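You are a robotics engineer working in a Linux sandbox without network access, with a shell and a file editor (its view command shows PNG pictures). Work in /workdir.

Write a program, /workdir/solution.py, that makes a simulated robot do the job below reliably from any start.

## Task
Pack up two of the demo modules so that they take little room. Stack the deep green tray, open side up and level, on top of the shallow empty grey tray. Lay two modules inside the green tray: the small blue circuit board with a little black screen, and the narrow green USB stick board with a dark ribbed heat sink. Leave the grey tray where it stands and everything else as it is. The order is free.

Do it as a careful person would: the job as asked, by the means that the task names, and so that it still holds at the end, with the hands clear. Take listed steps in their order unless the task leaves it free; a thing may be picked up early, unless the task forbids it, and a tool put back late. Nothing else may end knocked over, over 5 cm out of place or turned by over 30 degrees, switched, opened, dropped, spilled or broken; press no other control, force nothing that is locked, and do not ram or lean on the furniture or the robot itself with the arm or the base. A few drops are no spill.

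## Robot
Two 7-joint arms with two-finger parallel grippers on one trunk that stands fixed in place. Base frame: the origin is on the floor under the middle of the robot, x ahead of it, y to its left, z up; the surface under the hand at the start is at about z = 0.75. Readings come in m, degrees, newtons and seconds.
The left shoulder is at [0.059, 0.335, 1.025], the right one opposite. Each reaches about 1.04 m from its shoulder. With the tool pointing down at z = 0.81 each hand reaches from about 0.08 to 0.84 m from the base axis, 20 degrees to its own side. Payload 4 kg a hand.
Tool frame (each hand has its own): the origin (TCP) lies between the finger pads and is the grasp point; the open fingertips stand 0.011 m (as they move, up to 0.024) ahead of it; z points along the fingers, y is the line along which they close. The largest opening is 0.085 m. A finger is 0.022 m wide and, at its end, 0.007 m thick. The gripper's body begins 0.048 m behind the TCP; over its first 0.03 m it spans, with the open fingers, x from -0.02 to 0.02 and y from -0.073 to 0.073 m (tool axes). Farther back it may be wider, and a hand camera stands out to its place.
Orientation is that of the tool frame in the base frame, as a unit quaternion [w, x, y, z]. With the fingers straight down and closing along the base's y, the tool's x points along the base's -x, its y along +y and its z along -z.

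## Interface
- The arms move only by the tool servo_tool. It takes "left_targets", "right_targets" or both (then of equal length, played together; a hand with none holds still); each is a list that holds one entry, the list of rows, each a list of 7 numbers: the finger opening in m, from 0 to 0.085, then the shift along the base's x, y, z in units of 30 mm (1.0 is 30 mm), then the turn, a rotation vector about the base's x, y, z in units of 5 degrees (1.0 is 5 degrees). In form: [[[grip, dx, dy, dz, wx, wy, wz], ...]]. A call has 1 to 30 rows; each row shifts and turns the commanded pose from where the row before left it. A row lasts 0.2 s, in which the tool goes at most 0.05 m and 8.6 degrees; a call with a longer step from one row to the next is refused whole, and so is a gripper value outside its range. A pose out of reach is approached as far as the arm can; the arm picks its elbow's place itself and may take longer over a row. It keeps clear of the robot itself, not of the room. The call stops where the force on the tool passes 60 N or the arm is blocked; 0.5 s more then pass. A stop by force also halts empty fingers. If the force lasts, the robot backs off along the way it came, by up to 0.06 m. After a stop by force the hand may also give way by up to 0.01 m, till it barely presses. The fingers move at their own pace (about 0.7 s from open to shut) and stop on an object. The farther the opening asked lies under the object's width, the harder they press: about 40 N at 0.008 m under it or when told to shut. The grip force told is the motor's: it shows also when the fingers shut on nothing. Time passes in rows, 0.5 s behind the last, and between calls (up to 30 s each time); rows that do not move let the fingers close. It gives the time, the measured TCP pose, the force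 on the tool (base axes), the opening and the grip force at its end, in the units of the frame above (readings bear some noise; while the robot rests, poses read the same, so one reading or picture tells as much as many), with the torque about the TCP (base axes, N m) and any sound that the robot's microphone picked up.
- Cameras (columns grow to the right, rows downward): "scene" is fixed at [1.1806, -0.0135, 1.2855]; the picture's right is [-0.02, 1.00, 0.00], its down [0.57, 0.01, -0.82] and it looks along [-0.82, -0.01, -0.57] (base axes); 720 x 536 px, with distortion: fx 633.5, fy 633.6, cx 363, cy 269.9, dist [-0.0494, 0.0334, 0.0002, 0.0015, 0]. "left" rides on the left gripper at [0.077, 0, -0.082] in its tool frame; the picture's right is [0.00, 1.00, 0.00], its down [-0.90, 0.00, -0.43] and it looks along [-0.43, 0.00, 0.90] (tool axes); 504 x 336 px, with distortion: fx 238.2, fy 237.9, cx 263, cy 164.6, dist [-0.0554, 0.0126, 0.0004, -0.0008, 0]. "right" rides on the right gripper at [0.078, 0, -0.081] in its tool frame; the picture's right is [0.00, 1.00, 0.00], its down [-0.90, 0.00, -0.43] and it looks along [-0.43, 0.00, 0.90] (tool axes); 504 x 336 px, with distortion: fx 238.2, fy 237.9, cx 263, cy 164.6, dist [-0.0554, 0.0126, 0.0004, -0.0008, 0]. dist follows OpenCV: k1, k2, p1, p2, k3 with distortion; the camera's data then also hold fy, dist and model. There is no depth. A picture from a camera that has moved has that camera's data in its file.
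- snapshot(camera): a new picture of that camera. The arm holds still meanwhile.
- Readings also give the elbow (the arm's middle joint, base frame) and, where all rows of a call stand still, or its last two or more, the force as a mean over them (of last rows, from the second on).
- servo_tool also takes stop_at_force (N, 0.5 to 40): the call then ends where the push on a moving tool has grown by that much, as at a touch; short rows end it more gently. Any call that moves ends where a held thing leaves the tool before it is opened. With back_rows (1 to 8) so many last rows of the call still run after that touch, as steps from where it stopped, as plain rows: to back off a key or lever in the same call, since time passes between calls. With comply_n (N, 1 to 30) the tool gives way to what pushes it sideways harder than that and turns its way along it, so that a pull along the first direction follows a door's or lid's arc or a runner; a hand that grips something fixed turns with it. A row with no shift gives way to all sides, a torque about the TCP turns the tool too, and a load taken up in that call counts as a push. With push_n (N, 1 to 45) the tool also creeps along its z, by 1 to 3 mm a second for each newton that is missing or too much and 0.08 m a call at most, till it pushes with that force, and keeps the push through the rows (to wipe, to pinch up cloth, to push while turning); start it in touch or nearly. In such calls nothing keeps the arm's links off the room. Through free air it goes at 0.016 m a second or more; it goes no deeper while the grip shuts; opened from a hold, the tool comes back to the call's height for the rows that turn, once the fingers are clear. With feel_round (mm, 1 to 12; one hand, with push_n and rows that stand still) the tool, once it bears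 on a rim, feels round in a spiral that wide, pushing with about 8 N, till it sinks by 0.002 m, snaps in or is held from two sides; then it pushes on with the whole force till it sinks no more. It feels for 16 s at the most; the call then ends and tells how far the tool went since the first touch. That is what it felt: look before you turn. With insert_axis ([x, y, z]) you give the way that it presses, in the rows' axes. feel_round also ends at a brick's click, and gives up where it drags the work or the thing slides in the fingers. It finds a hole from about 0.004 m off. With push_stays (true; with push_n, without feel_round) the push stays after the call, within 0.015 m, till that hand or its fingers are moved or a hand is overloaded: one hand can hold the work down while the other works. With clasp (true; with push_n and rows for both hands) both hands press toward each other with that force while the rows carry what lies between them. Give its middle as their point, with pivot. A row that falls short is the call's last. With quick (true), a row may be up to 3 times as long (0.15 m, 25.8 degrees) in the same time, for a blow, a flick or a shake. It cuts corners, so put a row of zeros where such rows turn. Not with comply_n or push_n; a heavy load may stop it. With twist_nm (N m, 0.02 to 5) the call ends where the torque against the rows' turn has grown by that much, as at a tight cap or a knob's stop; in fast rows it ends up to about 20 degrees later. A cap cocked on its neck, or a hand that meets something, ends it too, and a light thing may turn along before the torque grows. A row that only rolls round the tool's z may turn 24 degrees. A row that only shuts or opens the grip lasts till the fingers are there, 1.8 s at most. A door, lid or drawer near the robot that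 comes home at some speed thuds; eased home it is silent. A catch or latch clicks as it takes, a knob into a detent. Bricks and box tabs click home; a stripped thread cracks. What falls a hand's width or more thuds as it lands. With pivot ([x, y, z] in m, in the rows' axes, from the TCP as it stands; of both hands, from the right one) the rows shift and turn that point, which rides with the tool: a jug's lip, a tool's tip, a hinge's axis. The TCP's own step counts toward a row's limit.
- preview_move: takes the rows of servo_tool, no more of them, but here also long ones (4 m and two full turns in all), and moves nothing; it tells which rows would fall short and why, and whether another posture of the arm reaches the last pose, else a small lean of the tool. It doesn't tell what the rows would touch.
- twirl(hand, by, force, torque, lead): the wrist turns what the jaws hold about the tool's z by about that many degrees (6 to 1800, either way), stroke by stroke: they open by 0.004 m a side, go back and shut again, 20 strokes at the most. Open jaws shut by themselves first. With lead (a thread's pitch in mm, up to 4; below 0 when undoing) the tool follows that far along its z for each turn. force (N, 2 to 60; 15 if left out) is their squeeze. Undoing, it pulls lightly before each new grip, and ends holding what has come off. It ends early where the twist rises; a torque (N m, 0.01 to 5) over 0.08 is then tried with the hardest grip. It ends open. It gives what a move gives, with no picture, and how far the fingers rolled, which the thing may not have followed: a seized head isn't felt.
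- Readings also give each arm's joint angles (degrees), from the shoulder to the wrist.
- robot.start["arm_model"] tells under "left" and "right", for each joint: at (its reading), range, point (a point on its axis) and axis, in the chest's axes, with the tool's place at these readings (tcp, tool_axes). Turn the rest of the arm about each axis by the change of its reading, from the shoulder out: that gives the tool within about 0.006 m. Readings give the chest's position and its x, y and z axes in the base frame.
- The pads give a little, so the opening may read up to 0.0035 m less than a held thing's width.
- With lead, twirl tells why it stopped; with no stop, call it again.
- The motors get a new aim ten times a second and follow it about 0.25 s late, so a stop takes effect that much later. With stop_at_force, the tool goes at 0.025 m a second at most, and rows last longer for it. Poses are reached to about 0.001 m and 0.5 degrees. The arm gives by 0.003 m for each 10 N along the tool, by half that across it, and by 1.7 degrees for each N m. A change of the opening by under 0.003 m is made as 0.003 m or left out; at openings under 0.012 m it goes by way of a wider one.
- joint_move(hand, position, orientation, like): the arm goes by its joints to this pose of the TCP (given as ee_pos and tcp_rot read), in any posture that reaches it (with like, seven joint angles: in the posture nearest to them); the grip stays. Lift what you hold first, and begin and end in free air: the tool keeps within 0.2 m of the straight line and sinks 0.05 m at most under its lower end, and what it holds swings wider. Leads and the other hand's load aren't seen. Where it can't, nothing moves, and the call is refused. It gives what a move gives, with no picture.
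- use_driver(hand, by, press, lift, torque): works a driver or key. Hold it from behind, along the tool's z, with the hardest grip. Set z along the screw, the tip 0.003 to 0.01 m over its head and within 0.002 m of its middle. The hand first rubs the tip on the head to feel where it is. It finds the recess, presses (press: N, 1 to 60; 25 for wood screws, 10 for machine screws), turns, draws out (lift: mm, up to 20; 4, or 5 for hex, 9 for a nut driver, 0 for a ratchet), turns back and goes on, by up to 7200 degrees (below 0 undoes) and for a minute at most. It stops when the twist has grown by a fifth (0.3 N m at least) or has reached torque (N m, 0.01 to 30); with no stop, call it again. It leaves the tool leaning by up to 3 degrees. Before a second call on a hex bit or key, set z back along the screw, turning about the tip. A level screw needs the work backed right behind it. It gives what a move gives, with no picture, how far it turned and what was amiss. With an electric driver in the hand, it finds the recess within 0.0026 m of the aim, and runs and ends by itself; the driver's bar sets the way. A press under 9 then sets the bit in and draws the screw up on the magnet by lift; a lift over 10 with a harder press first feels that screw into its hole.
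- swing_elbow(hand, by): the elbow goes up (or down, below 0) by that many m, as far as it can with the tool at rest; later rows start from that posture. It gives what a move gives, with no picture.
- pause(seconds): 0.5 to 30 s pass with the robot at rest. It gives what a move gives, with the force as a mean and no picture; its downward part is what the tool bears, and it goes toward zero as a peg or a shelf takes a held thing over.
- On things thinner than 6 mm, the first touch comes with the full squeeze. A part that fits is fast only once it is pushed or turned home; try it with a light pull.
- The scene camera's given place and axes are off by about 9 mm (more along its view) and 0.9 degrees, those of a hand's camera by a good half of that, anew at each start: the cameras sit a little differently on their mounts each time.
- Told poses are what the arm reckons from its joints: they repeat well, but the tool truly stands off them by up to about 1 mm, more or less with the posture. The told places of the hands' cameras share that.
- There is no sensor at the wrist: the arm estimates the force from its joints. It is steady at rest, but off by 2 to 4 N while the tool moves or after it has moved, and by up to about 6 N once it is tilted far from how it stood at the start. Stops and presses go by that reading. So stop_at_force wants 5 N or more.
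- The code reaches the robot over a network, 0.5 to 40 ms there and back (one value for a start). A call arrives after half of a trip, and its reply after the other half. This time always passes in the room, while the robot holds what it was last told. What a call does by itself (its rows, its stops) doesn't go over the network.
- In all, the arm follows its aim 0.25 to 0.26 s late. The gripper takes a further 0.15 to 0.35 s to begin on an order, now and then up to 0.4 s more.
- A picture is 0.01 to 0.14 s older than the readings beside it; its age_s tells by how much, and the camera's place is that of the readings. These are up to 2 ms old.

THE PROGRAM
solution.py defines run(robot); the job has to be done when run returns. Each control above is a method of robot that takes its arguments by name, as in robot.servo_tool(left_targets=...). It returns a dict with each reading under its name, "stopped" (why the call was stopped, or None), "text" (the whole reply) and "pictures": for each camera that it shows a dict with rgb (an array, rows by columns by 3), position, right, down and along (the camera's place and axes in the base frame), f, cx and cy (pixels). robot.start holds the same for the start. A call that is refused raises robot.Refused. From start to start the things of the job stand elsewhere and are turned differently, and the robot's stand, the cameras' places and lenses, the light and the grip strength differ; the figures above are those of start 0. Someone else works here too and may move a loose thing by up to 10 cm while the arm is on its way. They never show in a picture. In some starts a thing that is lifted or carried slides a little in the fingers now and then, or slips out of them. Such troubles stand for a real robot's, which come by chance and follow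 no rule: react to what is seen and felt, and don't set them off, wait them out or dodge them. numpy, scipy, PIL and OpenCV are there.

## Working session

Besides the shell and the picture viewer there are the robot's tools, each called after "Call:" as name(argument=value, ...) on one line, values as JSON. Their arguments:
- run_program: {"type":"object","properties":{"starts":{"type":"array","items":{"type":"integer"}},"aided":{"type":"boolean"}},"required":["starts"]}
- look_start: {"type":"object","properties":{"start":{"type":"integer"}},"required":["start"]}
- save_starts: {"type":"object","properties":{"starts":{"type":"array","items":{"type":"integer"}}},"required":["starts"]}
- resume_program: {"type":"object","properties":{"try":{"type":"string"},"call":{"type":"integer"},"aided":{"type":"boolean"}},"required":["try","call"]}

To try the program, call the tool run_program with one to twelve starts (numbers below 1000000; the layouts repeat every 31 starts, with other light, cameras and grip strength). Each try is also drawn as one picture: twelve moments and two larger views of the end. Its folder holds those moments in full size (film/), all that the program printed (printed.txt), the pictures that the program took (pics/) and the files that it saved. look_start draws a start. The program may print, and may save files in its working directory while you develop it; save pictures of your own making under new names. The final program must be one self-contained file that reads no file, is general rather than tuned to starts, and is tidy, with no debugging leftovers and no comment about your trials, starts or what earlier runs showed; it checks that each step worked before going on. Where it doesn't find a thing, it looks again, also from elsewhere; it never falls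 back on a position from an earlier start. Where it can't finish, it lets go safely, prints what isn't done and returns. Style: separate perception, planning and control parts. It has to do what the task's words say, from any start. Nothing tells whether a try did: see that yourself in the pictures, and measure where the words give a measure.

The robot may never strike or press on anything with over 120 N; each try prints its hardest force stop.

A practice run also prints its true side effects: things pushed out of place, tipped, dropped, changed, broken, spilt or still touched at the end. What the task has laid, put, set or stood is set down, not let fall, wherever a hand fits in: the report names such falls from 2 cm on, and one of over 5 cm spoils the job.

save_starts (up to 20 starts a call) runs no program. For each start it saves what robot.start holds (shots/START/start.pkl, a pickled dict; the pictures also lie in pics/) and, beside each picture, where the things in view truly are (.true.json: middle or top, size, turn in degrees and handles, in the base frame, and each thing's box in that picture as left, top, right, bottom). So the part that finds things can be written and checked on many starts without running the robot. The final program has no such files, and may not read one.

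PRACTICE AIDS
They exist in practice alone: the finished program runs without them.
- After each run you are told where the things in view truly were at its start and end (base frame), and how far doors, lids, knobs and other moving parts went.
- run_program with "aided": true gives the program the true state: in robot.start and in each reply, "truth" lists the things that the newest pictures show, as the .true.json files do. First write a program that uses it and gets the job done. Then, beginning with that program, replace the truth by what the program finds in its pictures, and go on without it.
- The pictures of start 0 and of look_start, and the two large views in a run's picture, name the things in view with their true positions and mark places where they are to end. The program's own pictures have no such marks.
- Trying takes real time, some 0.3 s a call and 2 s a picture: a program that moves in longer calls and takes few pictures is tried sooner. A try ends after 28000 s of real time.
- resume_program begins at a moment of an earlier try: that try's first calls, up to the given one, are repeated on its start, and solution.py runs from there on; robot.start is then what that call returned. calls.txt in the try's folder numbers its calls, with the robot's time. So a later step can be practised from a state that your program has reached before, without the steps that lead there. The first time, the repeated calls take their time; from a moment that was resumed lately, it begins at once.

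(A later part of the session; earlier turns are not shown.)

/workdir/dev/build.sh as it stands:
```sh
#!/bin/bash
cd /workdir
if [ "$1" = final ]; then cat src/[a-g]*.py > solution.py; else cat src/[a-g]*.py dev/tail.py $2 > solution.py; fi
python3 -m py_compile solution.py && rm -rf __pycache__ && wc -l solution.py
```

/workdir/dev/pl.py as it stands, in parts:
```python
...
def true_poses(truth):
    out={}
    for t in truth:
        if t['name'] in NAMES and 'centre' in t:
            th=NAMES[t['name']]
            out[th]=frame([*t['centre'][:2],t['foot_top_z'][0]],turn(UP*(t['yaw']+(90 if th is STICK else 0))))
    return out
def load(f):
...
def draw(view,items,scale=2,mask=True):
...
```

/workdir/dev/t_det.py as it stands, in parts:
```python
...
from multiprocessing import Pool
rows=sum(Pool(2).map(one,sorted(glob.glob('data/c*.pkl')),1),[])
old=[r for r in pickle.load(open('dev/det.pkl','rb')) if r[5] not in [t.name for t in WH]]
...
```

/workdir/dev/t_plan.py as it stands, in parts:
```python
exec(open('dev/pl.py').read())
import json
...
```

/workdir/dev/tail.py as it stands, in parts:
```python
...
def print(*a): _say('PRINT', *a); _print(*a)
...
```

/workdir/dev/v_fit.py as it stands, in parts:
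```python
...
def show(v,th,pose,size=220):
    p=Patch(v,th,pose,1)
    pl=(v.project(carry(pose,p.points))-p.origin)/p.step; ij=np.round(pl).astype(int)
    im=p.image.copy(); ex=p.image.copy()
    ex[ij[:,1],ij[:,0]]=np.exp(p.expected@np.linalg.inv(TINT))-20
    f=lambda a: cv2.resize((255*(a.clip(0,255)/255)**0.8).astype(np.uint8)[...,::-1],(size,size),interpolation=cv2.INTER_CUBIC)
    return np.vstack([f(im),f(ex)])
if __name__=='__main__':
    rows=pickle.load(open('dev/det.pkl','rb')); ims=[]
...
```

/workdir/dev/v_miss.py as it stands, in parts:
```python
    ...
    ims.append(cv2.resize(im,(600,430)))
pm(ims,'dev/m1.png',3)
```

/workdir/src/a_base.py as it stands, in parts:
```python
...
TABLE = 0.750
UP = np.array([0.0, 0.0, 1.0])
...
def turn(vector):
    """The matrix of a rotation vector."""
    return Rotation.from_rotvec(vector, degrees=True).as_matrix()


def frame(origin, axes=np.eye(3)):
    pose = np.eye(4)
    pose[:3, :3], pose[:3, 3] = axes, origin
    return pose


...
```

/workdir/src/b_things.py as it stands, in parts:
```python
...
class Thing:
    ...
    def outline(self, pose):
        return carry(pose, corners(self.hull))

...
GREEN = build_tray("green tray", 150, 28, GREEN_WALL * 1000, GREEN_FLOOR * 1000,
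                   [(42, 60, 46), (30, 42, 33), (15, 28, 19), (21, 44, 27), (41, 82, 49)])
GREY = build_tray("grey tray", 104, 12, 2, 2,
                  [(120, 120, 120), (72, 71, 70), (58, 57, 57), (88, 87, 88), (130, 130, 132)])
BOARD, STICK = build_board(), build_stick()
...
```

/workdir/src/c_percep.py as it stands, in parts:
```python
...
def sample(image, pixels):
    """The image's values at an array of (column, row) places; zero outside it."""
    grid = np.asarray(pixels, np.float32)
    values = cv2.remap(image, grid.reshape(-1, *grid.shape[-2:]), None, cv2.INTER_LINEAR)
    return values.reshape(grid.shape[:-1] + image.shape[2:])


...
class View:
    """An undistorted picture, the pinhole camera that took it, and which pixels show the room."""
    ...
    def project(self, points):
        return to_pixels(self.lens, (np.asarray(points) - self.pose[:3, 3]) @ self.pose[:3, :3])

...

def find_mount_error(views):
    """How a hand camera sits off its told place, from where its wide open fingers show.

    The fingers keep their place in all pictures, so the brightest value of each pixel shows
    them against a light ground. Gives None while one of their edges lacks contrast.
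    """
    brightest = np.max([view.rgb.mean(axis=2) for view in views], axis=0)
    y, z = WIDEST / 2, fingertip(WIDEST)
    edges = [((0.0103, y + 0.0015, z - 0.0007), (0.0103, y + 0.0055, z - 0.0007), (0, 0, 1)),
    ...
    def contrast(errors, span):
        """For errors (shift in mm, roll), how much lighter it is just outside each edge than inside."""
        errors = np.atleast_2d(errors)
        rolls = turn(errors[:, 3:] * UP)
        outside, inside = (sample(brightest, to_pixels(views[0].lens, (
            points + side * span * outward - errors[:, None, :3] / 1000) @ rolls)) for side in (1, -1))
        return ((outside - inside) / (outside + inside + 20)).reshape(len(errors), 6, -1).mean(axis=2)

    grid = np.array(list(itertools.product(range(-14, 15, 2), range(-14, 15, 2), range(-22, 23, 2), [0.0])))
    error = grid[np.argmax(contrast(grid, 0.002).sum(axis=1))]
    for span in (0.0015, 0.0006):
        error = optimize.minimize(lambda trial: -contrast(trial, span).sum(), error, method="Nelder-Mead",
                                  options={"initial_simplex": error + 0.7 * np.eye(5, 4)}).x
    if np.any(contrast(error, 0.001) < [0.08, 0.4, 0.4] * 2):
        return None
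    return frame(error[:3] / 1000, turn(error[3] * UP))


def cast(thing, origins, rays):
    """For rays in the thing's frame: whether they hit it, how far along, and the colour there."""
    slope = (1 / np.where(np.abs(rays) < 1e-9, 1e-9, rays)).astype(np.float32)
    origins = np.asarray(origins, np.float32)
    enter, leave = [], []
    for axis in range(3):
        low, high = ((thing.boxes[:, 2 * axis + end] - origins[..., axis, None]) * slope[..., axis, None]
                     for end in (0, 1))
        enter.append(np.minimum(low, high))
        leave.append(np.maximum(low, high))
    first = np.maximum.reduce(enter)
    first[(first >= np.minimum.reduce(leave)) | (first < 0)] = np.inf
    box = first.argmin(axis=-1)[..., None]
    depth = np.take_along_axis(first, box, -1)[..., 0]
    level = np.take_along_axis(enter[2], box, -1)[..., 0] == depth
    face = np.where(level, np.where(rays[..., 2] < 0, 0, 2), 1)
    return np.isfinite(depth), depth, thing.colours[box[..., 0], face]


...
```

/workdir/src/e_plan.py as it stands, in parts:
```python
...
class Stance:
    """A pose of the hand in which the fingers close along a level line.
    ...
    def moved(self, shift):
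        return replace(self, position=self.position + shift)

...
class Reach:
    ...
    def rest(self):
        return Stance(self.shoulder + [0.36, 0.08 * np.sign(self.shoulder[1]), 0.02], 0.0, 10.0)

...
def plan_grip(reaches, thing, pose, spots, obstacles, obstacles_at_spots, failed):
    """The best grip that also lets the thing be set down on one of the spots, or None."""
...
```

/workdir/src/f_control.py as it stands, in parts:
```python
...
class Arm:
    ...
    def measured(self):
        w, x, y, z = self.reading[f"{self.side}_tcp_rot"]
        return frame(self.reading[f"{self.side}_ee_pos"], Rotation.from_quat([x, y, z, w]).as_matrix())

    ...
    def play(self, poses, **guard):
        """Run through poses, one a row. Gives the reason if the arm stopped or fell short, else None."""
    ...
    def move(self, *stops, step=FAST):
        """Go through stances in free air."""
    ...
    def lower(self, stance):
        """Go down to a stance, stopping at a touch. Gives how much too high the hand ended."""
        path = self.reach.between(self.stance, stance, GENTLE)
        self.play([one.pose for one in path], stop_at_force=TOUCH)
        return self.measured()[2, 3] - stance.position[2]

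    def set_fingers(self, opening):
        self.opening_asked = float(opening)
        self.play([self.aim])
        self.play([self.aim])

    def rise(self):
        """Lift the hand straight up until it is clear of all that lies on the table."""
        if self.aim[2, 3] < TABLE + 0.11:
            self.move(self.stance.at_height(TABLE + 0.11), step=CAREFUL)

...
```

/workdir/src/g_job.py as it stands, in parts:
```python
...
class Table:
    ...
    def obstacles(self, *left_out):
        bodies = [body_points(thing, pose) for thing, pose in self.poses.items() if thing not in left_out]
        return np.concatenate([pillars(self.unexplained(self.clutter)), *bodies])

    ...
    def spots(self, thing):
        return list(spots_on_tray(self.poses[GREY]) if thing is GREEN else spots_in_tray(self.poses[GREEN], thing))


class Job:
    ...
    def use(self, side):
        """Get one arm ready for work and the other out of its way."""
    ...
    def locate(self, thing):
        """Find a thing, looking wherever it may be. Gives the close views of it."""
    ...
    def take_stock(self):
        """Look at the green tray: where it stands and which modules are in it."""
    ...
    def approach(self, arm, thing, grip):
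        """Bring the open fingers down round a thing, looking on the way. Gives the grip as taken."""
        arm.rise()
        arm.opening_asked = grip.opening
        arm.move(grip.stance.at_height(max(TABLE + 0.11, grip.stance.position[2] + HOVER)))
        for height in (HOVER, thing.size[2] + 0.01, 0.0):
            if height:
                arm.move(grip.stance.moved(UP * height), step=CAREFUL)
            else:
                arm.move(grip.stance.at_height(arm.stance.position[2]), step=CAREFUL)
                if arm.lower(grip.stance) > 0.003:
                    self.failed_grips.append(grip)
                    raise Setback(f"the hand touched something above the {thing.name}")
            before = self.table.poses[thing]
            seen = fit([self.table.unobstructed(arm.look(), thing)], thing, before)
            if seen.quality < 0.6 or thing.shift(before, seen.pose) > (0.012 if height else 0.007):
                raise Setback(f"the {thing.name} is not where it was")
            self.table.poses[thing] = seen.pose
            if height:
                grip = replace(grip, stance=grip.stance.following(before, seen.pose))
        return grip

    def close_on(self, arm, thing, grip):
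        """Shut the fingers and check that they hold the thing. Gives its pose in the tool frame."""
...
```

View /workdir/runs/008_start3/film.png

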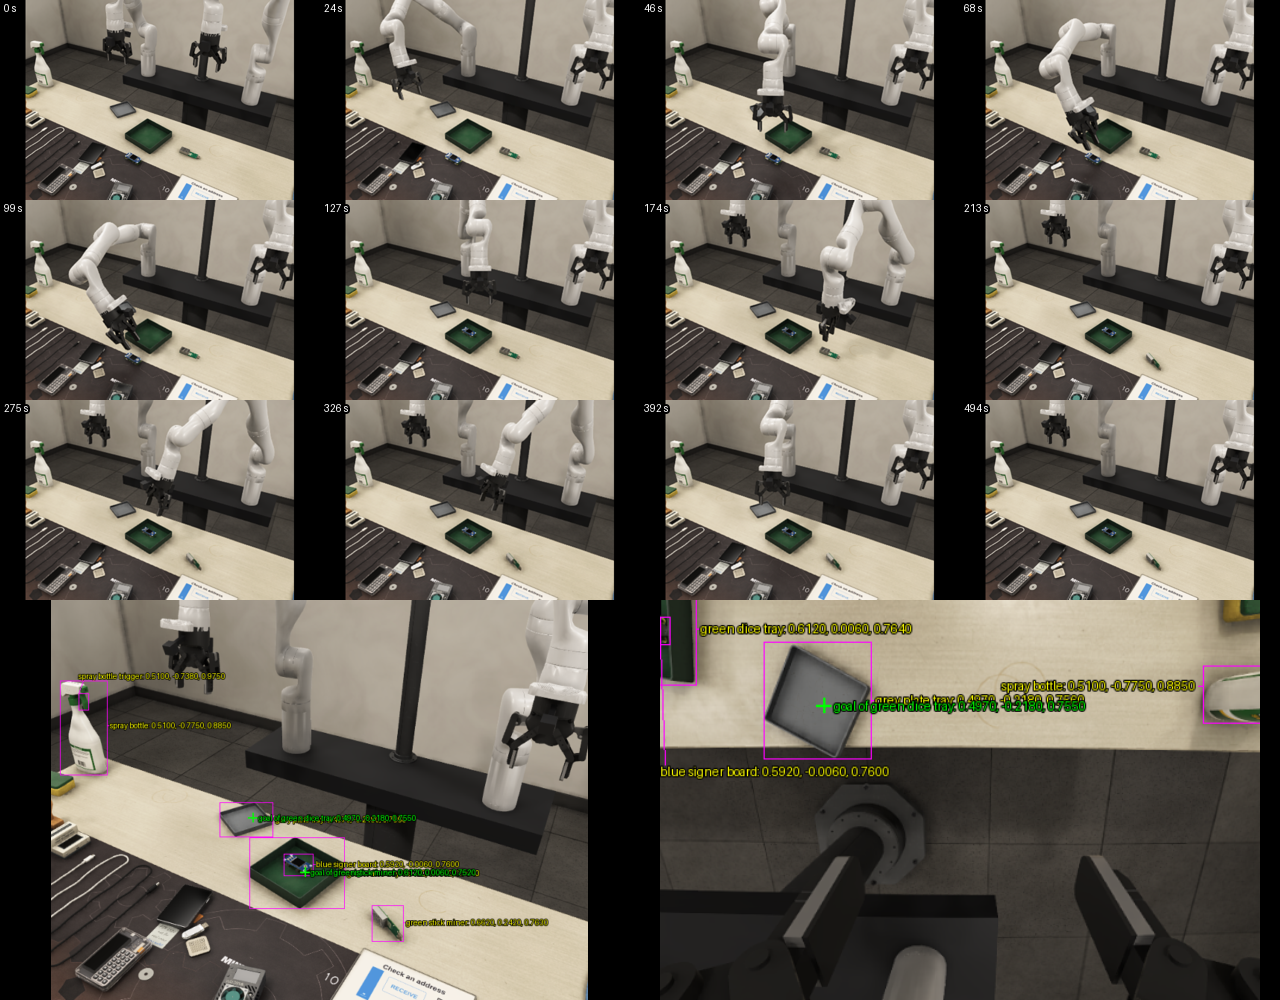

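```bash
cd /workdir && cat > dev/vl.py <<'E'
# usage: vl.py run cols scale n1 n2 ...   (views at call numbers; 'c' = clutter map)
exec(open('dev/pl.py').read())
SH={'board':BOARD,'stick':STICK,'green':GREEN,'grey':GREY}
def runlog(run):
    d=glob.glob('runs/%03d_*'%int(run))[0]; return pickle.load(open(d+'/log.pkl','rb'))
def mkview(e):
    v=View.__new__(View); v.rgb=e['rgb'].astype(np.float32); v.open=e['open'].astype(np.float32)/255; v.pose=e['pose']; v.tool=e['tool']; v.lens=e['lens']; return v
def clutter_map(P,poses,size=(1008,672)):
    im=np.zeros((700,1050,3),np.uint8)
    px=lambda p: np.stack([(0.5-p[...,1])*1050,(1.1-p[...,0])*1050],-1).astype(int)
    for p in P[np.argsort(P[:,2])]:
        c=cv2.applyColorMap(np.uint8([[np.clip((p[2]-TABLE)/0.07*255,0,255)]]),cv2.COLORMAP_JET)[0,0].tolist(); cv2.circle(im,tuple(px(p).tolist()),1,c,-1)
    for k,p in poses.items(): cv2.polylines(im,[cv2.convexHull(px(SH[k].outline(p)).astype(np.int32))],True,(255,255,255),1)
    return cv2.resize(im,size,interpolation=cv2.INTER_AREA)
if __name__=='__main__':
    L=runlog(sys.argv[1]); cols=int(sys.argv[2]); sc=float(sys.argv[3]); ims=[]
    for n in sys.argv[4:]:
        if n=='c': ims.append(clutter_map(L['clutter'],L['views'][-1]['poses'],(int(504*sc),int(336*sc)))); continue
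        plain=n.endswith('p'); e=min(L['views'],key=lambda e:abs(e['n']-int(n.rstrip('p'))))
        im=draw(mkview(e),[] if plain else [(SH[k],p,(0,0,255)) for k,p in e['poses'].items()],sc,not plain); cv2.putText(im,str(e['n']),(5,18),0,0.6,(0,255,255),2); ims.append(im)
    pm(ims,'dev/m1.png',cols)
E
python3 dev/vl.py 8 3 1.2 4p 6p 8p c 47 135 ; sed -n '91,140p' runs/008_start3/log.txt | cut -c1-130 | grep -v "measure 1"
```

```text
182 267.9 PRINT Trying again: the USB stick board changed while it was being looked at.
182 267.9  inspect green (612 7 764)
194 281.3    measure 6 green q0.96 s0.90 (612 7 764) y79 l0 E(0 1 0)-0 T0
194 281.3    measure 6 board q0.94 s0.98 (592 -4 760) y80 l0 E(-0 2 0)-0 T0
194 281.3 TRANSFER stick
194 281.3  inspect stick (453 490 795)
198 293.0  inspect stick (573 48 759)
200 302.3  inspect stick (664 -82 763)
214 314.9    measure 6 stick q0.65 s0.75 (676 -46 755) y-98 l124 E(14 -288 -8)26 T90
214 314.9 PRINT Trying again: the USB stick board changed while it was being looked at.
214 314.9  inspect green (612 7 764)
226 328.1    measure 6 green q0.97 s0.86 (612 7 764) y78 l0 E(-0 1 0)-1 T0
226 328.1    measure 6 board q0.94 s0.98 (592 -4 760) y80 l0 E(-0 2 0)-0 T0
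226 328.1    measure 6 stick q0.79 s0.85 (632 -64 767) y-176 l133 E(-30 -306 4)-52 T90
226 328.1    measure 6 stick q0.75 s0.89 (544 -23 770) y-102 l176 E(-118 -265 7)22 T90
226 328.1 TRANSFER green
226 328.1  inspect grey (512 -228 756)
239 348.0    measure 6 grey q0.92 s1.00 (498 -216 756) y61 l0 E(1 2 0)1 T0
239 348.0  grip None 
239 348.0 PRINT Trying again: no hand can get at the green tray.
239 348.0  inspect green (612 7 764)
251 359.5    measure 6 green q0.96 s0.80 (612 8 764) y79 l0 E(-0 2 0)0 T0
251 359.5    measure 6 board q0.93 s0.99 (592 -4 767) y80 l9 E(-0 2 7)-0 T0
251 359.5    measure 6 stick q0.79 s0.86 (632 -64 770) y-176 l134 E(-30 -306 7)-52 T90
251 359.5 TRANSFER green
251 359.5  inspect grey (498 -216 756)
263 373.6    measure 6 grey q0.92 s1.00 (498 -216 756) y61 l0 E(1 2 0)1 T0
263 373.6  grip None 
263 373.6 PRINT Trying again: no hand can get at the green tray.
263 373.6  inspect green (612 8 764)
275 385.3    measure 6 green q0.97 s0.79 (612 8 764) y79 l0 E(-0 2 0)0 T0
275 385.3    measure 6 board q0.93 s0.98 (592 -4 766) y80 l10 E(-0 2 6)-0 T0
275 385.3    measure 6 stick q0.79 s0.86 (632 -64 770) y-176 l134 E(-30 -306 7)-52 T90
275 385.3 TRANSFER stick
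275 385.3  inspect stick (632 -64 770)
287 400.5    measure 6 stick q0.79 s0.85 (632 -62 770) y176 l147 E(-30 -304 7)-60 T90
287 400.5  grip None [8s]
287 400.5 PRINT Trying again: no hand can get at the USB stick board.
```

View /workdir/dev/m1.png

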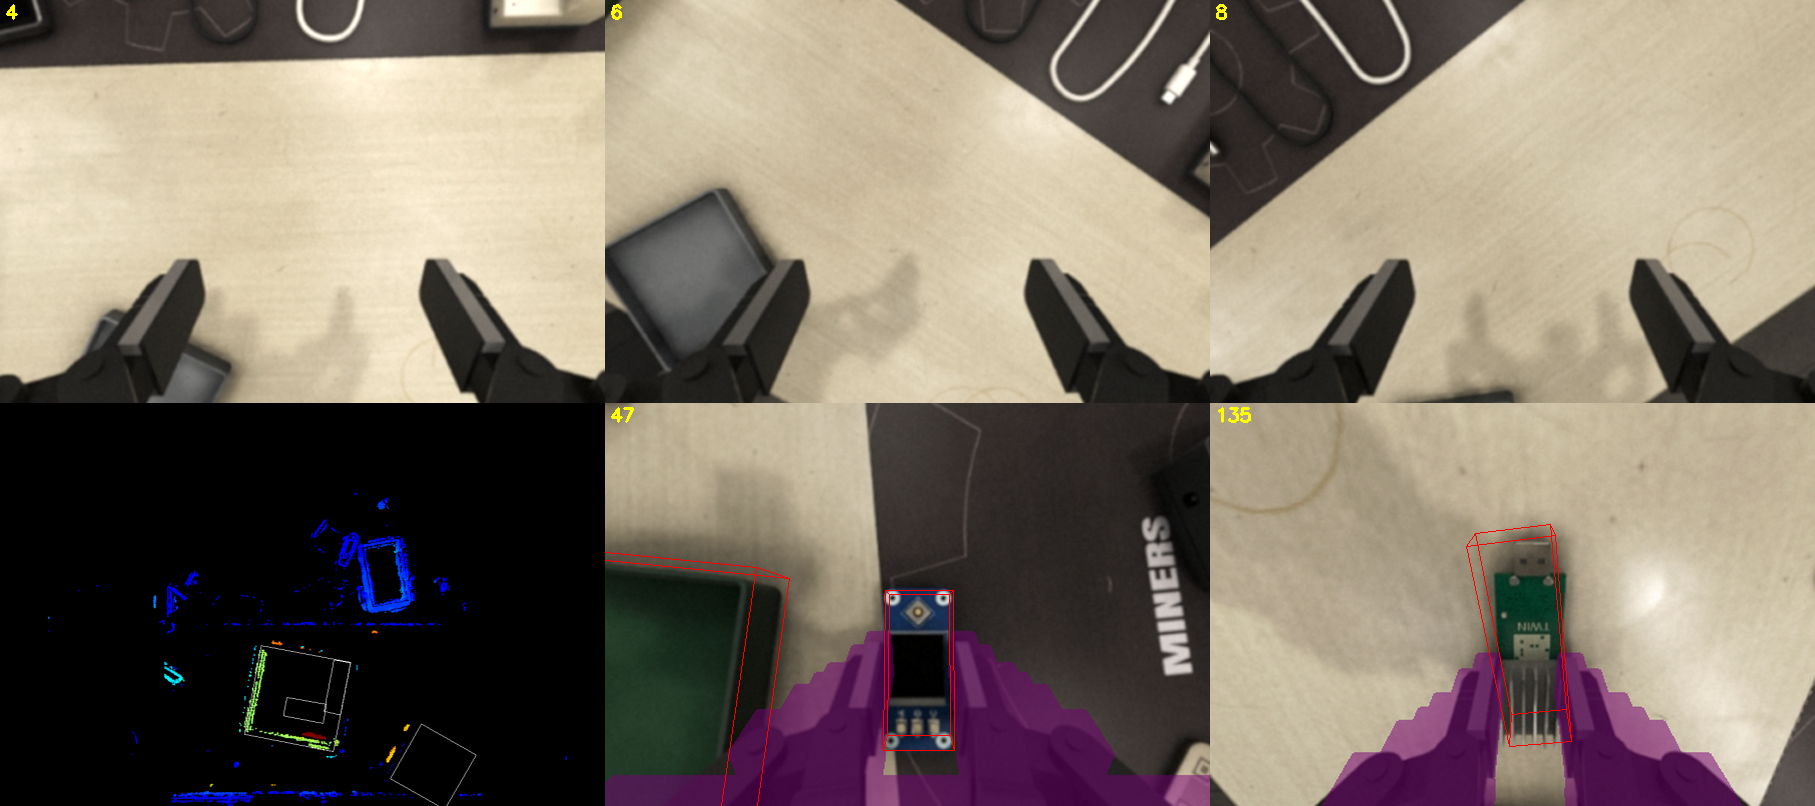

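```bash
cd /workdir && cat > dev/t_cal2.py <<'E'
exec(open('dev/vl.py').read().split("if __name__")[0])
src=open('src/c_percep.py').read(); src=src[src.index('def find_mount_error'):src.index('def cast')]
exec(src.replace("    if np.any(contrast(error","    print(error.round(1),contrast(error,0.001).round(2),contrast(error,0.002).round(2))\n    if np.any(contrast(error"))
L=runlog(8)
V={e['n']:mkview(e) for e in L['views']}
for ns in ([4],[4,6],[4,6,8,10,12],[112]): find_mount_error([V[n] for n in ns])
for f in sorted(glob.glob('data/c*.pkl'))[:5]: load(f)
ims=[]
for e in L['views']:
    T=true_poses(e['truth'] or [])
    if e['n']>139 and STICK in T:
        v=mkview(e); c=T[STICK][:3,3]+UP*0.013; uv=v.project(c)
        if 50<uv[0]<454 and 50<uv[1]<280 and sample(v.open,uv[None])[0]>0.9:
            im=cv2.getRectSubPix(e['rgb'],(110,110),tuple(uv.tolist()))[...,::-1]; im=cv2.resize(im,(330,330),interpolation=cv2.INTER_CUBIC); cv2.putText(im,str(e['n']),(5,18),0,0.6,(0,0,255),2); ims.append(im)
print(len(ims)); pm(ims[:10],'dev/m1.png',5)
E
python3 dev/t_cal2.py
```

```text
[ 1.8 -1.   7.3  0.6] [[0.06 0.6  0.65 0.25 0.56 0.39]] [[0.19 0.63 0.67 0.32 0.6  0.42]]
[ 1.7 -1.2  7.3  0.5] [[0.11 0.59 0.64 0.25 0.55 0.52]] [[0.26 0.63 0.66 0.32 0.6  0.55]]
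[ 1.8 -0.9  7.3  0.5] [[0.05 0.6  0.65 0.2  0.56 0.59]] [[0.18 0.63 0.66 0.29 0.6  0.61]]
[-1.3 -7.6  9.1  0. ] [[0.3  0.54 0.51 0.33 0.6  0.53]] [[0.31 0.58 0.53 0.35 0.6  0.55]]
[ 1.1 -0.8  7.5  0.2] [[0.28 0.64 0.43 0.23 0.63 0.63]] [[0.36 0.64 0.45 0.37 0.63 0.63]]
[-3.8  3.5 13.2 -0.5] [[0.36 0.61 0.64 0.4  0.63 0.35]] [[0.36 0.64 0.65 0.42 0.64 0.38]]
[-2.7 -3.9 -2.2 -0.6] [[0.32 0.58 0.4  0.22 0.57 0.59]] [[0.38 0.61 0.52 0.31 0.61 0.61]]
[0.4 5.6 0.8 0.6] [[0.24 0.58 0.63 0.29 0.63 0.41]] [[0.32 0.61 0.64 0.34 0.65 0.42]]
[ 5.  -1.8  4.8 -0.2] [[0.36 0.57 0.66 0.31 0.64 0.63]] [[0.39 0.6  0.66 0.38 0.64 0.62]]
[ 2.1 -6.5 -7.2  0.4] [[0.24 0.59 0.38 0.28 0.64 0.32]] [[0.28 0.63 0.43 0.31 0.66 0.38]]
[-1.6  0.8  7.7 -0.6] [[0.27 0.6  0.6  0.13 0.58 0.6 ]] [[0.42 0.64 0.64 0.3  0.61 0.6 ]]
[ 1.8 -2.5  5.6  0.1] [[0.41 0.63 0.64 0.37 0.65 0.51]] [[0.39 0.64 0.64 0.36 0.64 0.5 ]]
[ 2.4  2.3 -4.  -0.3] [[0.33 0.57 0.6  0.35 0.66 0.68]] [[0.34 0.57 0.58 0.39 0.66 0.69]]
[ 0.1 -1.  -4.7 -0.1] [[0.36 0.62 0.67 0.38 0.62 0.61]] [[0.37 0.61 0.66 0.39 0.63 0.6 ]]
10
```

View /workdir/dev/m1.png

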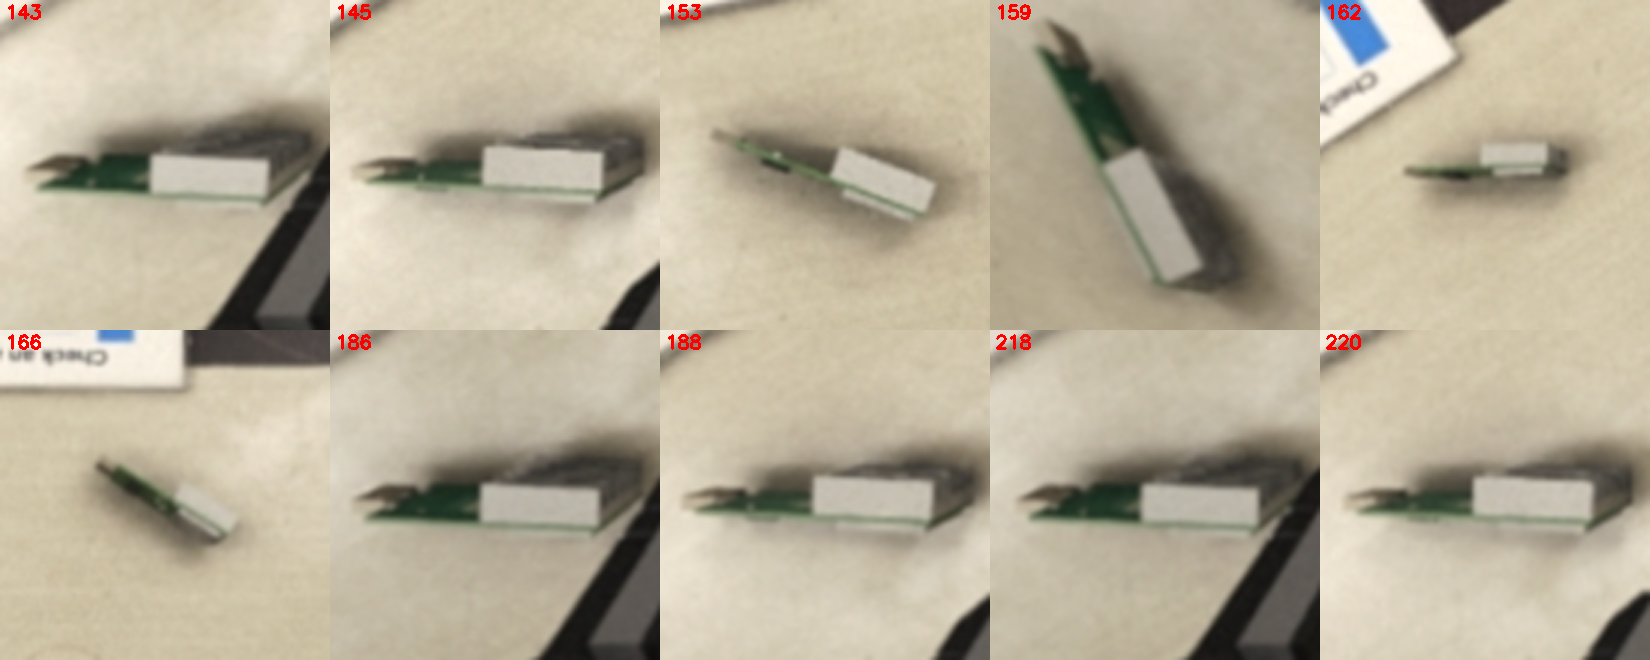

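```bash
cd /workdir && python3 - <<'E'
s=open('src/c_percep.py').read()
s=s.replace("if np.any(contrast(error, 0.001) < [0.08, 0.4, 0.4] * 2):","if np.any(contrast(error, 0.002) < [0.12, 0.45, 0.35] * 2):")
open('src/c_percep.py','w').write(s)
E
cat > dev/x_show.py <<'E'

def _run(robot):
    job=Job(robot); table=job.table; out=[]
    for arm in job.arms.values(): arm.rest()
    job.take_stock()
    for thing in (BOARD,STICK):
        job.locate(thing); table.clutter=table.clutter[:0]
        grip=plan_grip([a.reach for a in job.arms.values()],thing,table.poses[thing],table.spots(thing),table.obstacles(thing),table.obstacles(thing),[])
        arm=job.use(grip.reach.side); grip=job.approach(arm,thing,grip); held=job.close_on(arm,thing,grip)
        home=arm.stance
        arm.move(home.moved(UP*0.15),step=0.012)
        P=np.array([0.885,-0.017,1.08]); t0=home.tilt
        for h,t in ((0,120+t0*0.3),(35,110),(-35,110),(0,70)):
            arm.move(Stance(P,h,t),step=0.02)
            r=robot.snapshot(camera='scene'); out.append(dict(pic=r['pictures']['scene'],pose=arm.measured()@held,name=thing.name,truth=r['truth']))
            if t==120+t0*0.3:
                for sg in (1,-1):
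                    base=arm.aim.copy(); seq=[base@frame(np.zeros(3),turn([0,0,sg*7.5*k])) for k in range(1,13)]
                    seq+=[frame(seq[-1][:3,3],turn([0,7*k,0])@seq[-1][:3,:3]) for k in range(1,8)]
                    arm.play(seq+seq[-1:])
                    r=robot.snapshot(camera='scene'); out.append(dict(pic=r['pictures']['scene'],pose=arm.measured()@held,name=thing.name,truth=r['truth']))
                    arm.play(seq[::-1]+[base])
        arm.move(home.moved(UP*0.15),step=0.02); arm.move(home.moved(UP*0.01),step=0.012); arm.lower(home); arm.set_fingers(0.045); arm.rise()
        pickle.dump(out,open('show.pkl','wb'))
E
dev/build.sh dev dev/x_show.py
```

```text
1401 solution.py
```

Call:
run_program(starts=[0], aided=true)

```text
start 0: the program ran to its end; ended at 102 s after 58 calls; force stops 0; side effects: signer tipped; signer is still touched; picture: runs/009_start0/film.png
truly, at the start (base frame, m): green dice tray middle [0.593, 0.003, 0.764], turned -175.0 degrees; grey plate tray middle [0.524, -0.145, 0.756], turned -90.0 degrees; blue signer board middle [0.765, -0.095, 0.759], turned -98.0 degrees; green dice tray top [0.593, 0.003, 0.752], turned -85.0 degrees; green stick miner middle [0.619, 0.158, 0.758], turned 0.0 degrees; touchscreen wallet side button middle [0.781, -0.157, 0.757], slid to -0.0 (shut 0.0, open 0.0); laminated guide board middle [0.807, 0.28, 0.752], turned 180.0 degrees; round power plug middle [0.809, -0.285, 0.755], turned 90.0 degrees; grey signer memory card middle [0.769, -0.067, 0.755], turned 172.0 degrees; black touchscreen wallet middle [0.816, -0.187, 0.756], turned -169.0 degrees
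truly, at the end (base frame, m): green dice tray middle [0.593, 0.003, 0.764], turned -175.0 degrees; grey plate tray middle [0.524, -0.145, 0.756], turned -90.0 degrees; blue signer board middle [0.828, -0.053, 0.983], turned -139.0 degrees; green dice tray top [0.593, 0.003, 0.752], turned -85.0 degrees; green stick miner middle [0.619, 0.158, 0.758], turned 0.0 degrees; signer b key middle [0.838, -0.044, 1.003], slid to -0.0 (shut 0.0, open 0.0); signer a key middle [0.843, -0.049, 1.003], slid to -0.0 (shut 0.0, open 0.0); signer c key middle [0.834, -0.039, 1.003], slid to -0.0 (shut 0.0, open 0.0); signer select button middle [0.81, -0.069, 0.977], slid to -0.0 (shut 0.0, open 0.0); grey signer memory card middle [0.847, -0.037, 0.997], turned 129.0 degrees; clear usb dongle middle [0.858, -0.127, 0.755], turned 68.0 degrees; oblong blank backup plate middle [0.883, -0.098, 0.753], turned 143.0 degrees; touchscreen wallet side button middle [0.781, -0.157, 0.757], slid to -0.0 (shut 0.0, open 0.0); orange opening pick middle [0.827, -0.154, 0.751], turned 176.0 degrees; black touchscreen wallet middle [0.816, -0.187, 0.756], turned -169.0 degrees; cased miner fan middle [0.961, 0.044, 0.784], turned to 0.0 degrees (shut 0.0, open 360.0)
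truly, parts that move: touchscreen wallet side button slides from 0 (shut) to 0 (open) mm: -0 at the start, -0 to -0 on the way, -0 at the end; centre punch tip slides from 0 (shut) to 12 (open) mm: -0 at the start, -0 to -0 on the way, -0 at the end; cased miner fan turns from 0 (shut) to 360 (open) degrees: 0 at the start, 0 to 0 on the way, 0 at the end; signer select button slides from 0 (shut) to 0 (open) mm: -0 at the start, -0 to -0 on the way, -0 at the end; cased miner reset button slides from 0 (shut) to 1 (open) mm: -0 at the start, -0 to -0 on the way, -0 at the end; wallet on key slides from 0 (shut) to 1 (open) mm: -0 at the start, -0 to -0 on the way, -0 at the end; signer b key slides from 0 (shut) to 0 (open) mm: -0 at the start, -0 to -0 on the way, -0 at the end; signer c key slides from 0 (shut) to 0 (open) mm: -0 at the start, -0 to -0 on the way, -0 at the end
Traceback (most recent call last):
  File "solution.py", line 1371, in run
    try: _run(_Proxy(robot))
         ~~~~^^^^^^^^^^^^^^^
  File "solution.py", line 1400, in _run
    arm.move(home.moved(UP*0.15),step=0.02); arm.move(home.moved(UP*0.01),step=0.012); arm.lower(home); arm.set_fingers(0.045); arm.rise()
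    ~~~~~~~~^^^^^^^^^^^^^^^^^^^^^^^^^^^^^^^
  File "solution.py", line 943, in move
    raise Setback(reason)
<run_path>.Setback: the arm fell short
```

```bash
cd /workdir && cat > dev/v_show.py <<'E'
exec(open('dev/pl.py').read())
O=pickle.load(open(glob.glob('runs/%03d_*/show.pkl'%int(sys.argv[1]))[0],'rb')); ims=[]
for e in O:
    v=View(e['pic'],np.ones(3)); uv=v.project(e['pose'][:3,3])
    im=cv2.getRectSubPix(v.rgb,(200,200),tuple(uv.tolist()))[...,::-1]; ims.append(cv2.resize((255*(im.clip(0,255)/255)**0.7).astype(np.uint8),(500,500),interpolation=cv2.INTER_CUBIC))
pm(ims,'dev/m1.png',3)
E
python3 dev/v_show.py 9; tail -22 runs/009_start0/log.txt | cut -c1-220 | head -12
```

```text
 28  44.5    measure 6 board q0.93 s0.98 (767 -94 760) y-98 l0 E(2 1 1)0 T0
 28  44.5  grip right (766 -98 781) h77 t15 w29 o49 sk-5 gap20 
 31  53.9  calibrate 2 True (-3 6 1) 
 34  58.0    fit approach board q0.93 s0.97 d2 (765 -94 760) y-97 l0 E(-0 1 1)1 T0
 36  59.4    fit approach board q0.92 s0.96 d0 (765 -94 760) y-97 l0 E(-0 1 1)1 T0
 38  62.3   lowered -1.2 F[-0.5, -0.2, -0.3] 
 39  62.3    fit approach board q0.93 s0.95 d1 (765 -94 760) y-97 l0 E(0 1 1)1 T0
 41  64.5   fingers 19 -> 28.8 
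 42  64.5    fit close_on board q0.91 s0.88 d1 (765 -95 760) y-100 l0 E(0 1 1)1 T1
 58 102.1    reply None ['right hand out of reach, approached as far as the arm can: row 9 (row 9: joint 7 at its end (1 is at the shoulder); short by 0.006 m and 3.0 degrees)']
 58 102.1 Traceback (most recent call last):
  File "solution.py", line 1371, in runTraceback (most recent call last):
  File "/workdir/dev/v_show.py", line 2, in <module>
    O=pickle.load(open(glob.glob('runs/%03d_*/show.pkl'%int(sys.argv[1]))[0],'rb')); ims=[]
                       ~~~~~~~~~~~~~~~~~~~~~~~~~~~~~~~~~~~~~~~~~~~~~~~~~~^^^
IndexError: list index out of range
```

```bash
cd /workdir && python3 - <<'E'
import glob,cv2,numpy as np,sys
sys.path.insert(0,'dev'); from pm import pm
fs=sorted(glob.glob('runs/009_start0/pics/*scene.png'))[-6:]; print(fs)
pm([cv2.resize((255*(cv2.imread(f)[130:390,230:490]/255)**0.7).astype(np.uint8),(520,520),interpolation=cv2.INTER_CUBIC) for f in fs],'dev/m1.png',3)
E
sed -i 's/        arm.move(home.moved(UP\*0.15),step=0.02); arm.move/        pickle.dump(out,open("show.pkl","wb")); arm.move(Stance(np.array([0.7,0,0.95]),0,40),step=0.02); arm.move(home.moved(UP*0.15),step=0.02); arm.move/; s/for thing in (BOARD,STICK)/for thing in (STICK,)/' dev/x_show.py; dev/build.sh dev dev/x_show.py
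```

```text
['runs/009_start0/pics/056_scene.png', 'runs/009_start0/pics/058_scene.png', 'runs/009_start0/pics/062_scene.png', 'runs/009_start0/pics/066_scene.png', 'runs/009_start0/pics/068_scene.png', 'runs/009_start0/pics/070_scene.png']
1401 solution.py
```

Call:
run_program(starts=[0], aided=true)

```text
start 0: the program ran to its end; ended at 50 s after 33 calls; force stops 0; side effects: none; picture: runs/010_start0/film.png
truly, at the start (base frame, m): green dice tray middle [0.593, 0.003, 0.764], turned -175.0 degrees; grey plate tray middle [0.524, -0.145, 0.756], turned -90.0 degrees; blue signer board middle [0.765, -0.095, 0.759], turned -98.0 degrees; green dice tray top [0.593, 0.003, 0.752], turned -85.0 degrees; green stick miner middle [0.619, 0.158, 0.758], turned 0.0 degrees; touchscreen wallet side button middle [0.781, -0.157, 0.757], slid to -0.0 (shut 0.0, open 0.0); laminated guide board middle [0.807, 0.28, 0.752], turned 180.0 degrees; round power plug middle [0.809, -0.285, 0.755], turned 90.0 degrees; grey signer memory card middle [0.769, -0.067, 0.755], turned 172.0 degrees; black touchscreen wallet middle [0.816, -0.187, 0.756], turned -169.0 degrees
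truly, at the end (base frame, m): green dice tray middle [0.593, 0.003, 0.764], turned -175.0 degrees; grey plate tray middle [0.524, -0.145, 0.756], turned -90.0 degrees; blue signer board middle [0.765, -0.095, 0.759], turned -98.0 degrees; green dice tray top [0.593, 0.003, 0.752], turned -85.0 degrees; green stick miner middle [0.619, 0.158, 0.758], turned 0.0 degrees; laminated guide board middle [0.807, 0.28, 0.752], turned 180.0 degrees; grey signer memory card middle [0.769, -0.067, 0.755], turned 172.0 degrees; touchscreen wallet side button middle [0.781, -0.157, 0.757], slid to -0.0 (shut 0.0, open 0.0); grey node computer middle [0.937, 0.292, 0.772], turned 178.0 degrees; orange opening pick middle [0.827, -0.154, 0.751], turned 176.0 degrees; clear usb dongle middle [0.858, -0.127, 0.755], turned 68.0 degrees; black touchscreen wallet middle [0.816, -0.187, 0.756], turned -169.0 degrees
truly, parts that move: touchscreen wallet side button slides from 0 (shut) to 0 (open) mm: -0 at the start, -0 to -0 on the way, -0 at the end; centre punch tip slides from 0 (shut) to 12 (open) mm: -0 at the start, -0 to -0 on the way, -0 at the end; cased miner fan turns from 0 (shut) to 360 (open) degrees: 0 at the start, 0 to 0 on the way, 0 at the end
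Traceback (most recent call last):
  File "solution.py", line 1371, in run
    try: _run(_Proxy(robot))
         ~~~~^^^^^^^^^^^^^^^
  File "solution.py", line 1386, in _run
    arm=job.use(grip.reach.side); grip=job.approach(arm,thing,grip); held=job.close_on(arm,thing,grip)
                                       ~~~~~~~~~~~~^^^^^^^^^^^^^^^^
  File "solution.py", line 1186, in approach
    raise Setback(f"the {thing.name} is not where it was")
<run_path>.Setback: the USB stick board is not where it was
```

```bash
cd /workdir && tail -18 runs/010_start0/log.txt | cut -c1-160 | head -8; cp dev/m1.png dev/m2.png; python3 dev/vl.py 10 3 1.2 31 33 c
```

```text
 16  24.5  inspect stick (616 165 758)
 18  36.2    measure 1 stick q0.93 s0.84 (621 161 760) y90 l0 E(2 3 2)-0 T90
 28  42.4    measure 6 stick q0.92 s0.85 (621 161 758) y90 l0 E(2 3 0)-0 T90
 28  42.4  grip left (621 142 777) h270 t0 w26 o44 sk0 gap20 
 31  48.6    fit approach stick q0.64 s0.82 d1 (621 160 758) y89 l0 E(2 2 0)-1 T90
 33  50.0    fit approach stick q0.58 s0.80 d0 (621 160 758) y89 l0 E(2 2 0)-1 T90
 33  50.0 Traceback (most recent call last):
  File "solution.py", line 1371, in run
```

View /workdir/dev/m2.png

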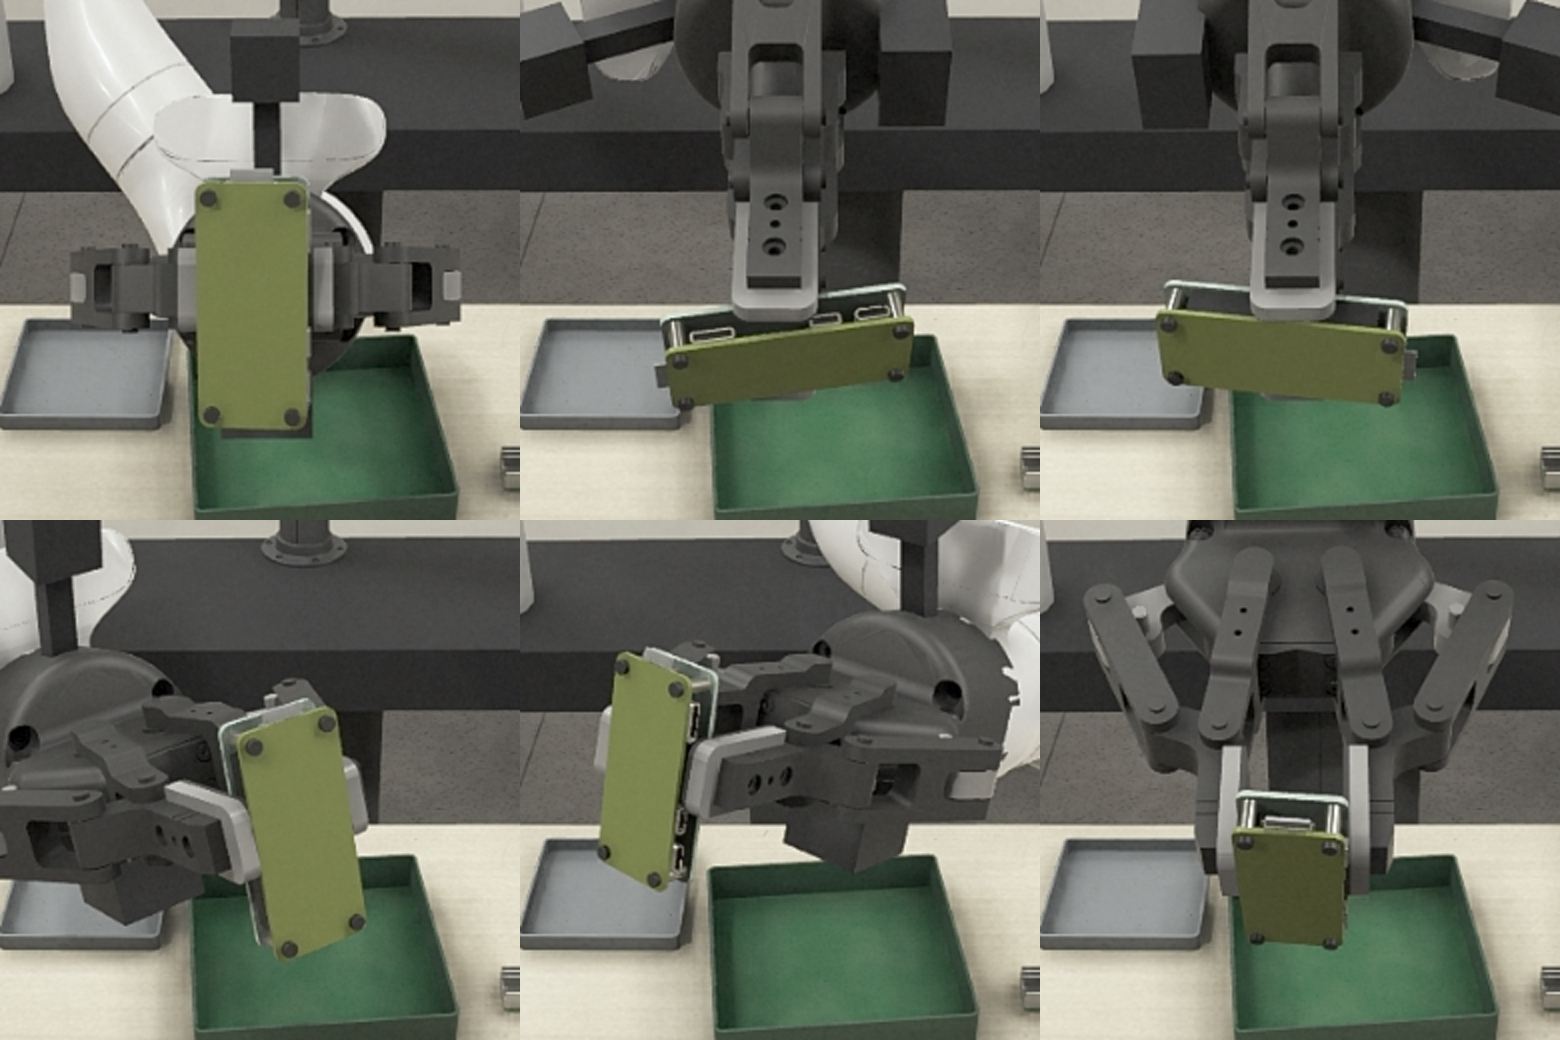

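View /workdir/dev/m1.png

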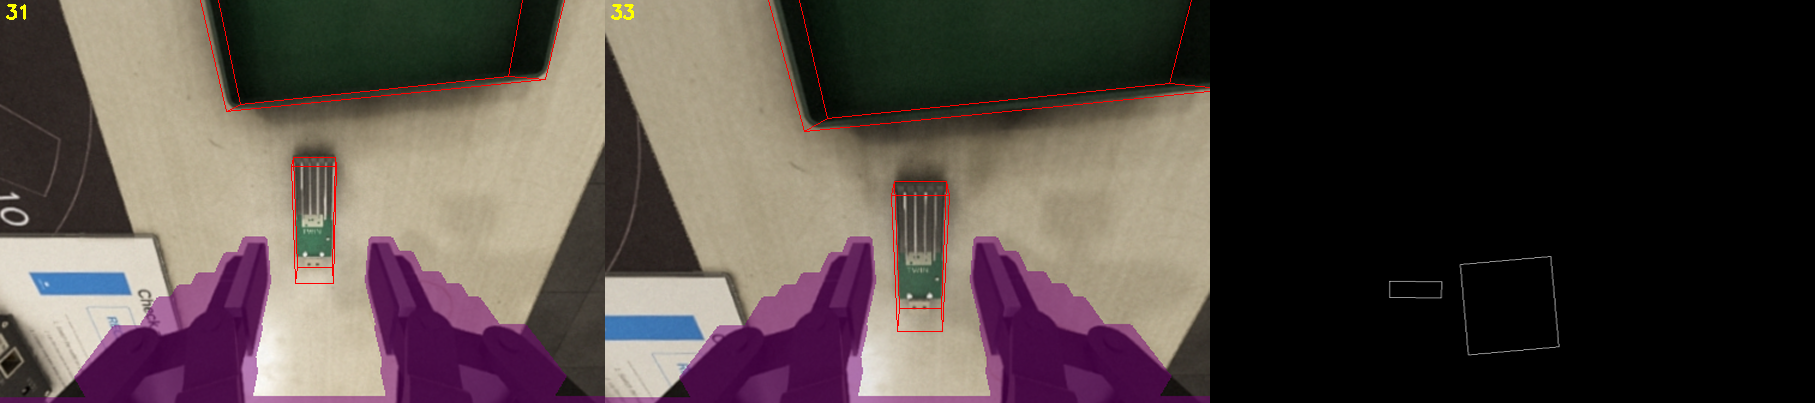

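```bash
cd /workdir && sed -i 's/seen.quality < 0.6 or/seen.quality < 0.5 or/' src/g_job.py && dev/build.sh dev dev/x_show.py
```

```text
1401 solution.py
```

Call:
run_program(starts=[0], aided=true)

```text
start 0: the program ran to its end; ended at 99 s after 56 calls; force stops 0; side effects: stick miner is still touched; picture: runs/011_start0/film.png
truly, at the start (base frame, m): green dice tray middle [0.593, 0.003, 0.764], turned -175.0 degrees; grey plate tray middle [0.524, -0.145, 0.756], turned -90.0 degrees; blue signer board middle [0.765, -0.095, 0.759], turned -98.0 degrees; green dice tray top [0.593, 0.003, 0.752], turned -85.0 degrees; green stick miner middle [0.619, 0.158, 0.758], turned 0.0 degrees; touchscreen wallet side button middle [0.781, -0.157, 0.757], slid to -0.0 (shut 0.0, open 0.0); laminated guide board middle [0.807, 0.28, 0.752], turned 180.0 degrees; round power plug middle [0.809, -0.285, 0.755], turned 90.0 degrees; grey signer memory card middle [0.769, -0.067, 0.755], turned 172.0 degrees; black touchscreen wallet middle [0.816, -0.187, 0.756], turned -169.0 degrees
truly, at the end (base frame, m): green dice tray middle [0.593, 0.003, 0.764], turned -175.0 degrees; grey plate tray middle [0.524, -0.145, 0.756], turned -90.0 degrees; blue signer board middle [0.765, -0.095, 0.759], turned -98.0 degrees; green dice tray top [0.593, 0.003, 0.752], turned -85.0 degrees; green stick miner middle [0.641, 0.099, 0.909], turned 34.0 degrees; grey signer memory card middle [0.769, -0.067, 0.755], turned 172.0 degrees; laminated guide board middle [0.807, 0.28, 0.752], turned 180.0 degrees; touchscreen wallet side button middle [0.781, -0.157, 0.757], slid to -0.0 (shut 0.0, open 0.0); orange opening pick middle [0.827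, -0.154, 0.751], turned 176.0 degrees; clear usb dongle middle [0.858, -0.127, 0.755], turned 68.0 degrees; black touchscreen wallet middle [0.816, -0.187, 0.756], turned -169.0 degrees; grey node computer middle [0.937, 0.292, 0.772], turned 178.0 degrees; round power plug middle [0.809, -0.285, 0.755], turned 90.0 degrees
truly, parts that move: touchscreen wallet side button slides from 0 (shut) to 0 (open) mm: -0 at the start, -0 to -0 on the way, -0 at the end; centre punch tip slides from 0 (shut) to 12 (open) mm: -0 at the start, -0 to -0 on the way, -0 at the end; cased miner fan turns from 0 (shut) to 360 (open) degrees: 0 at the start, 0 to 0 on the way, 0 at the end
Traceback (most recent call last):
  File "solution.py", line 1371, in run
    try: _run(_Proxy(robot))
         ~~~~^^^^^^^^^^^^^^^
  File "solution.py", line 1400, in _run
    pickle.dump(out,open("show.pkl","wb")); arm.move(Stance(np.array([0.7,0,0.95]),0,40),step=0.02); arm.move(home.moved(UP*0.15),step=0.02); arm.move(home.moved(UP*0.01),step=0.012); arm.lower(home); arm.set_fingers(0.045); arm.rise()
                                                                                                     ~~~~~~~~^^^^^^^^^^^^^^^^^^^^^^^^^^^^^^^
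  File "solution.py", line 943, in move
    raise Setback(reason)
<run_path>.Setback: the arm fell short
```

```bash
cd /workdir && python3 dev/v_show.py 11; grep reply runs/011_start0/log.txt | cut -c1-250
```

```text
 56  99.1    reply None ['left hand out of reach, approached as far as the arm can: row 11 (row 11: joint 7 at its end (1 is at the shoulder); short by 0.004 m and 3.0 degrees)']
```

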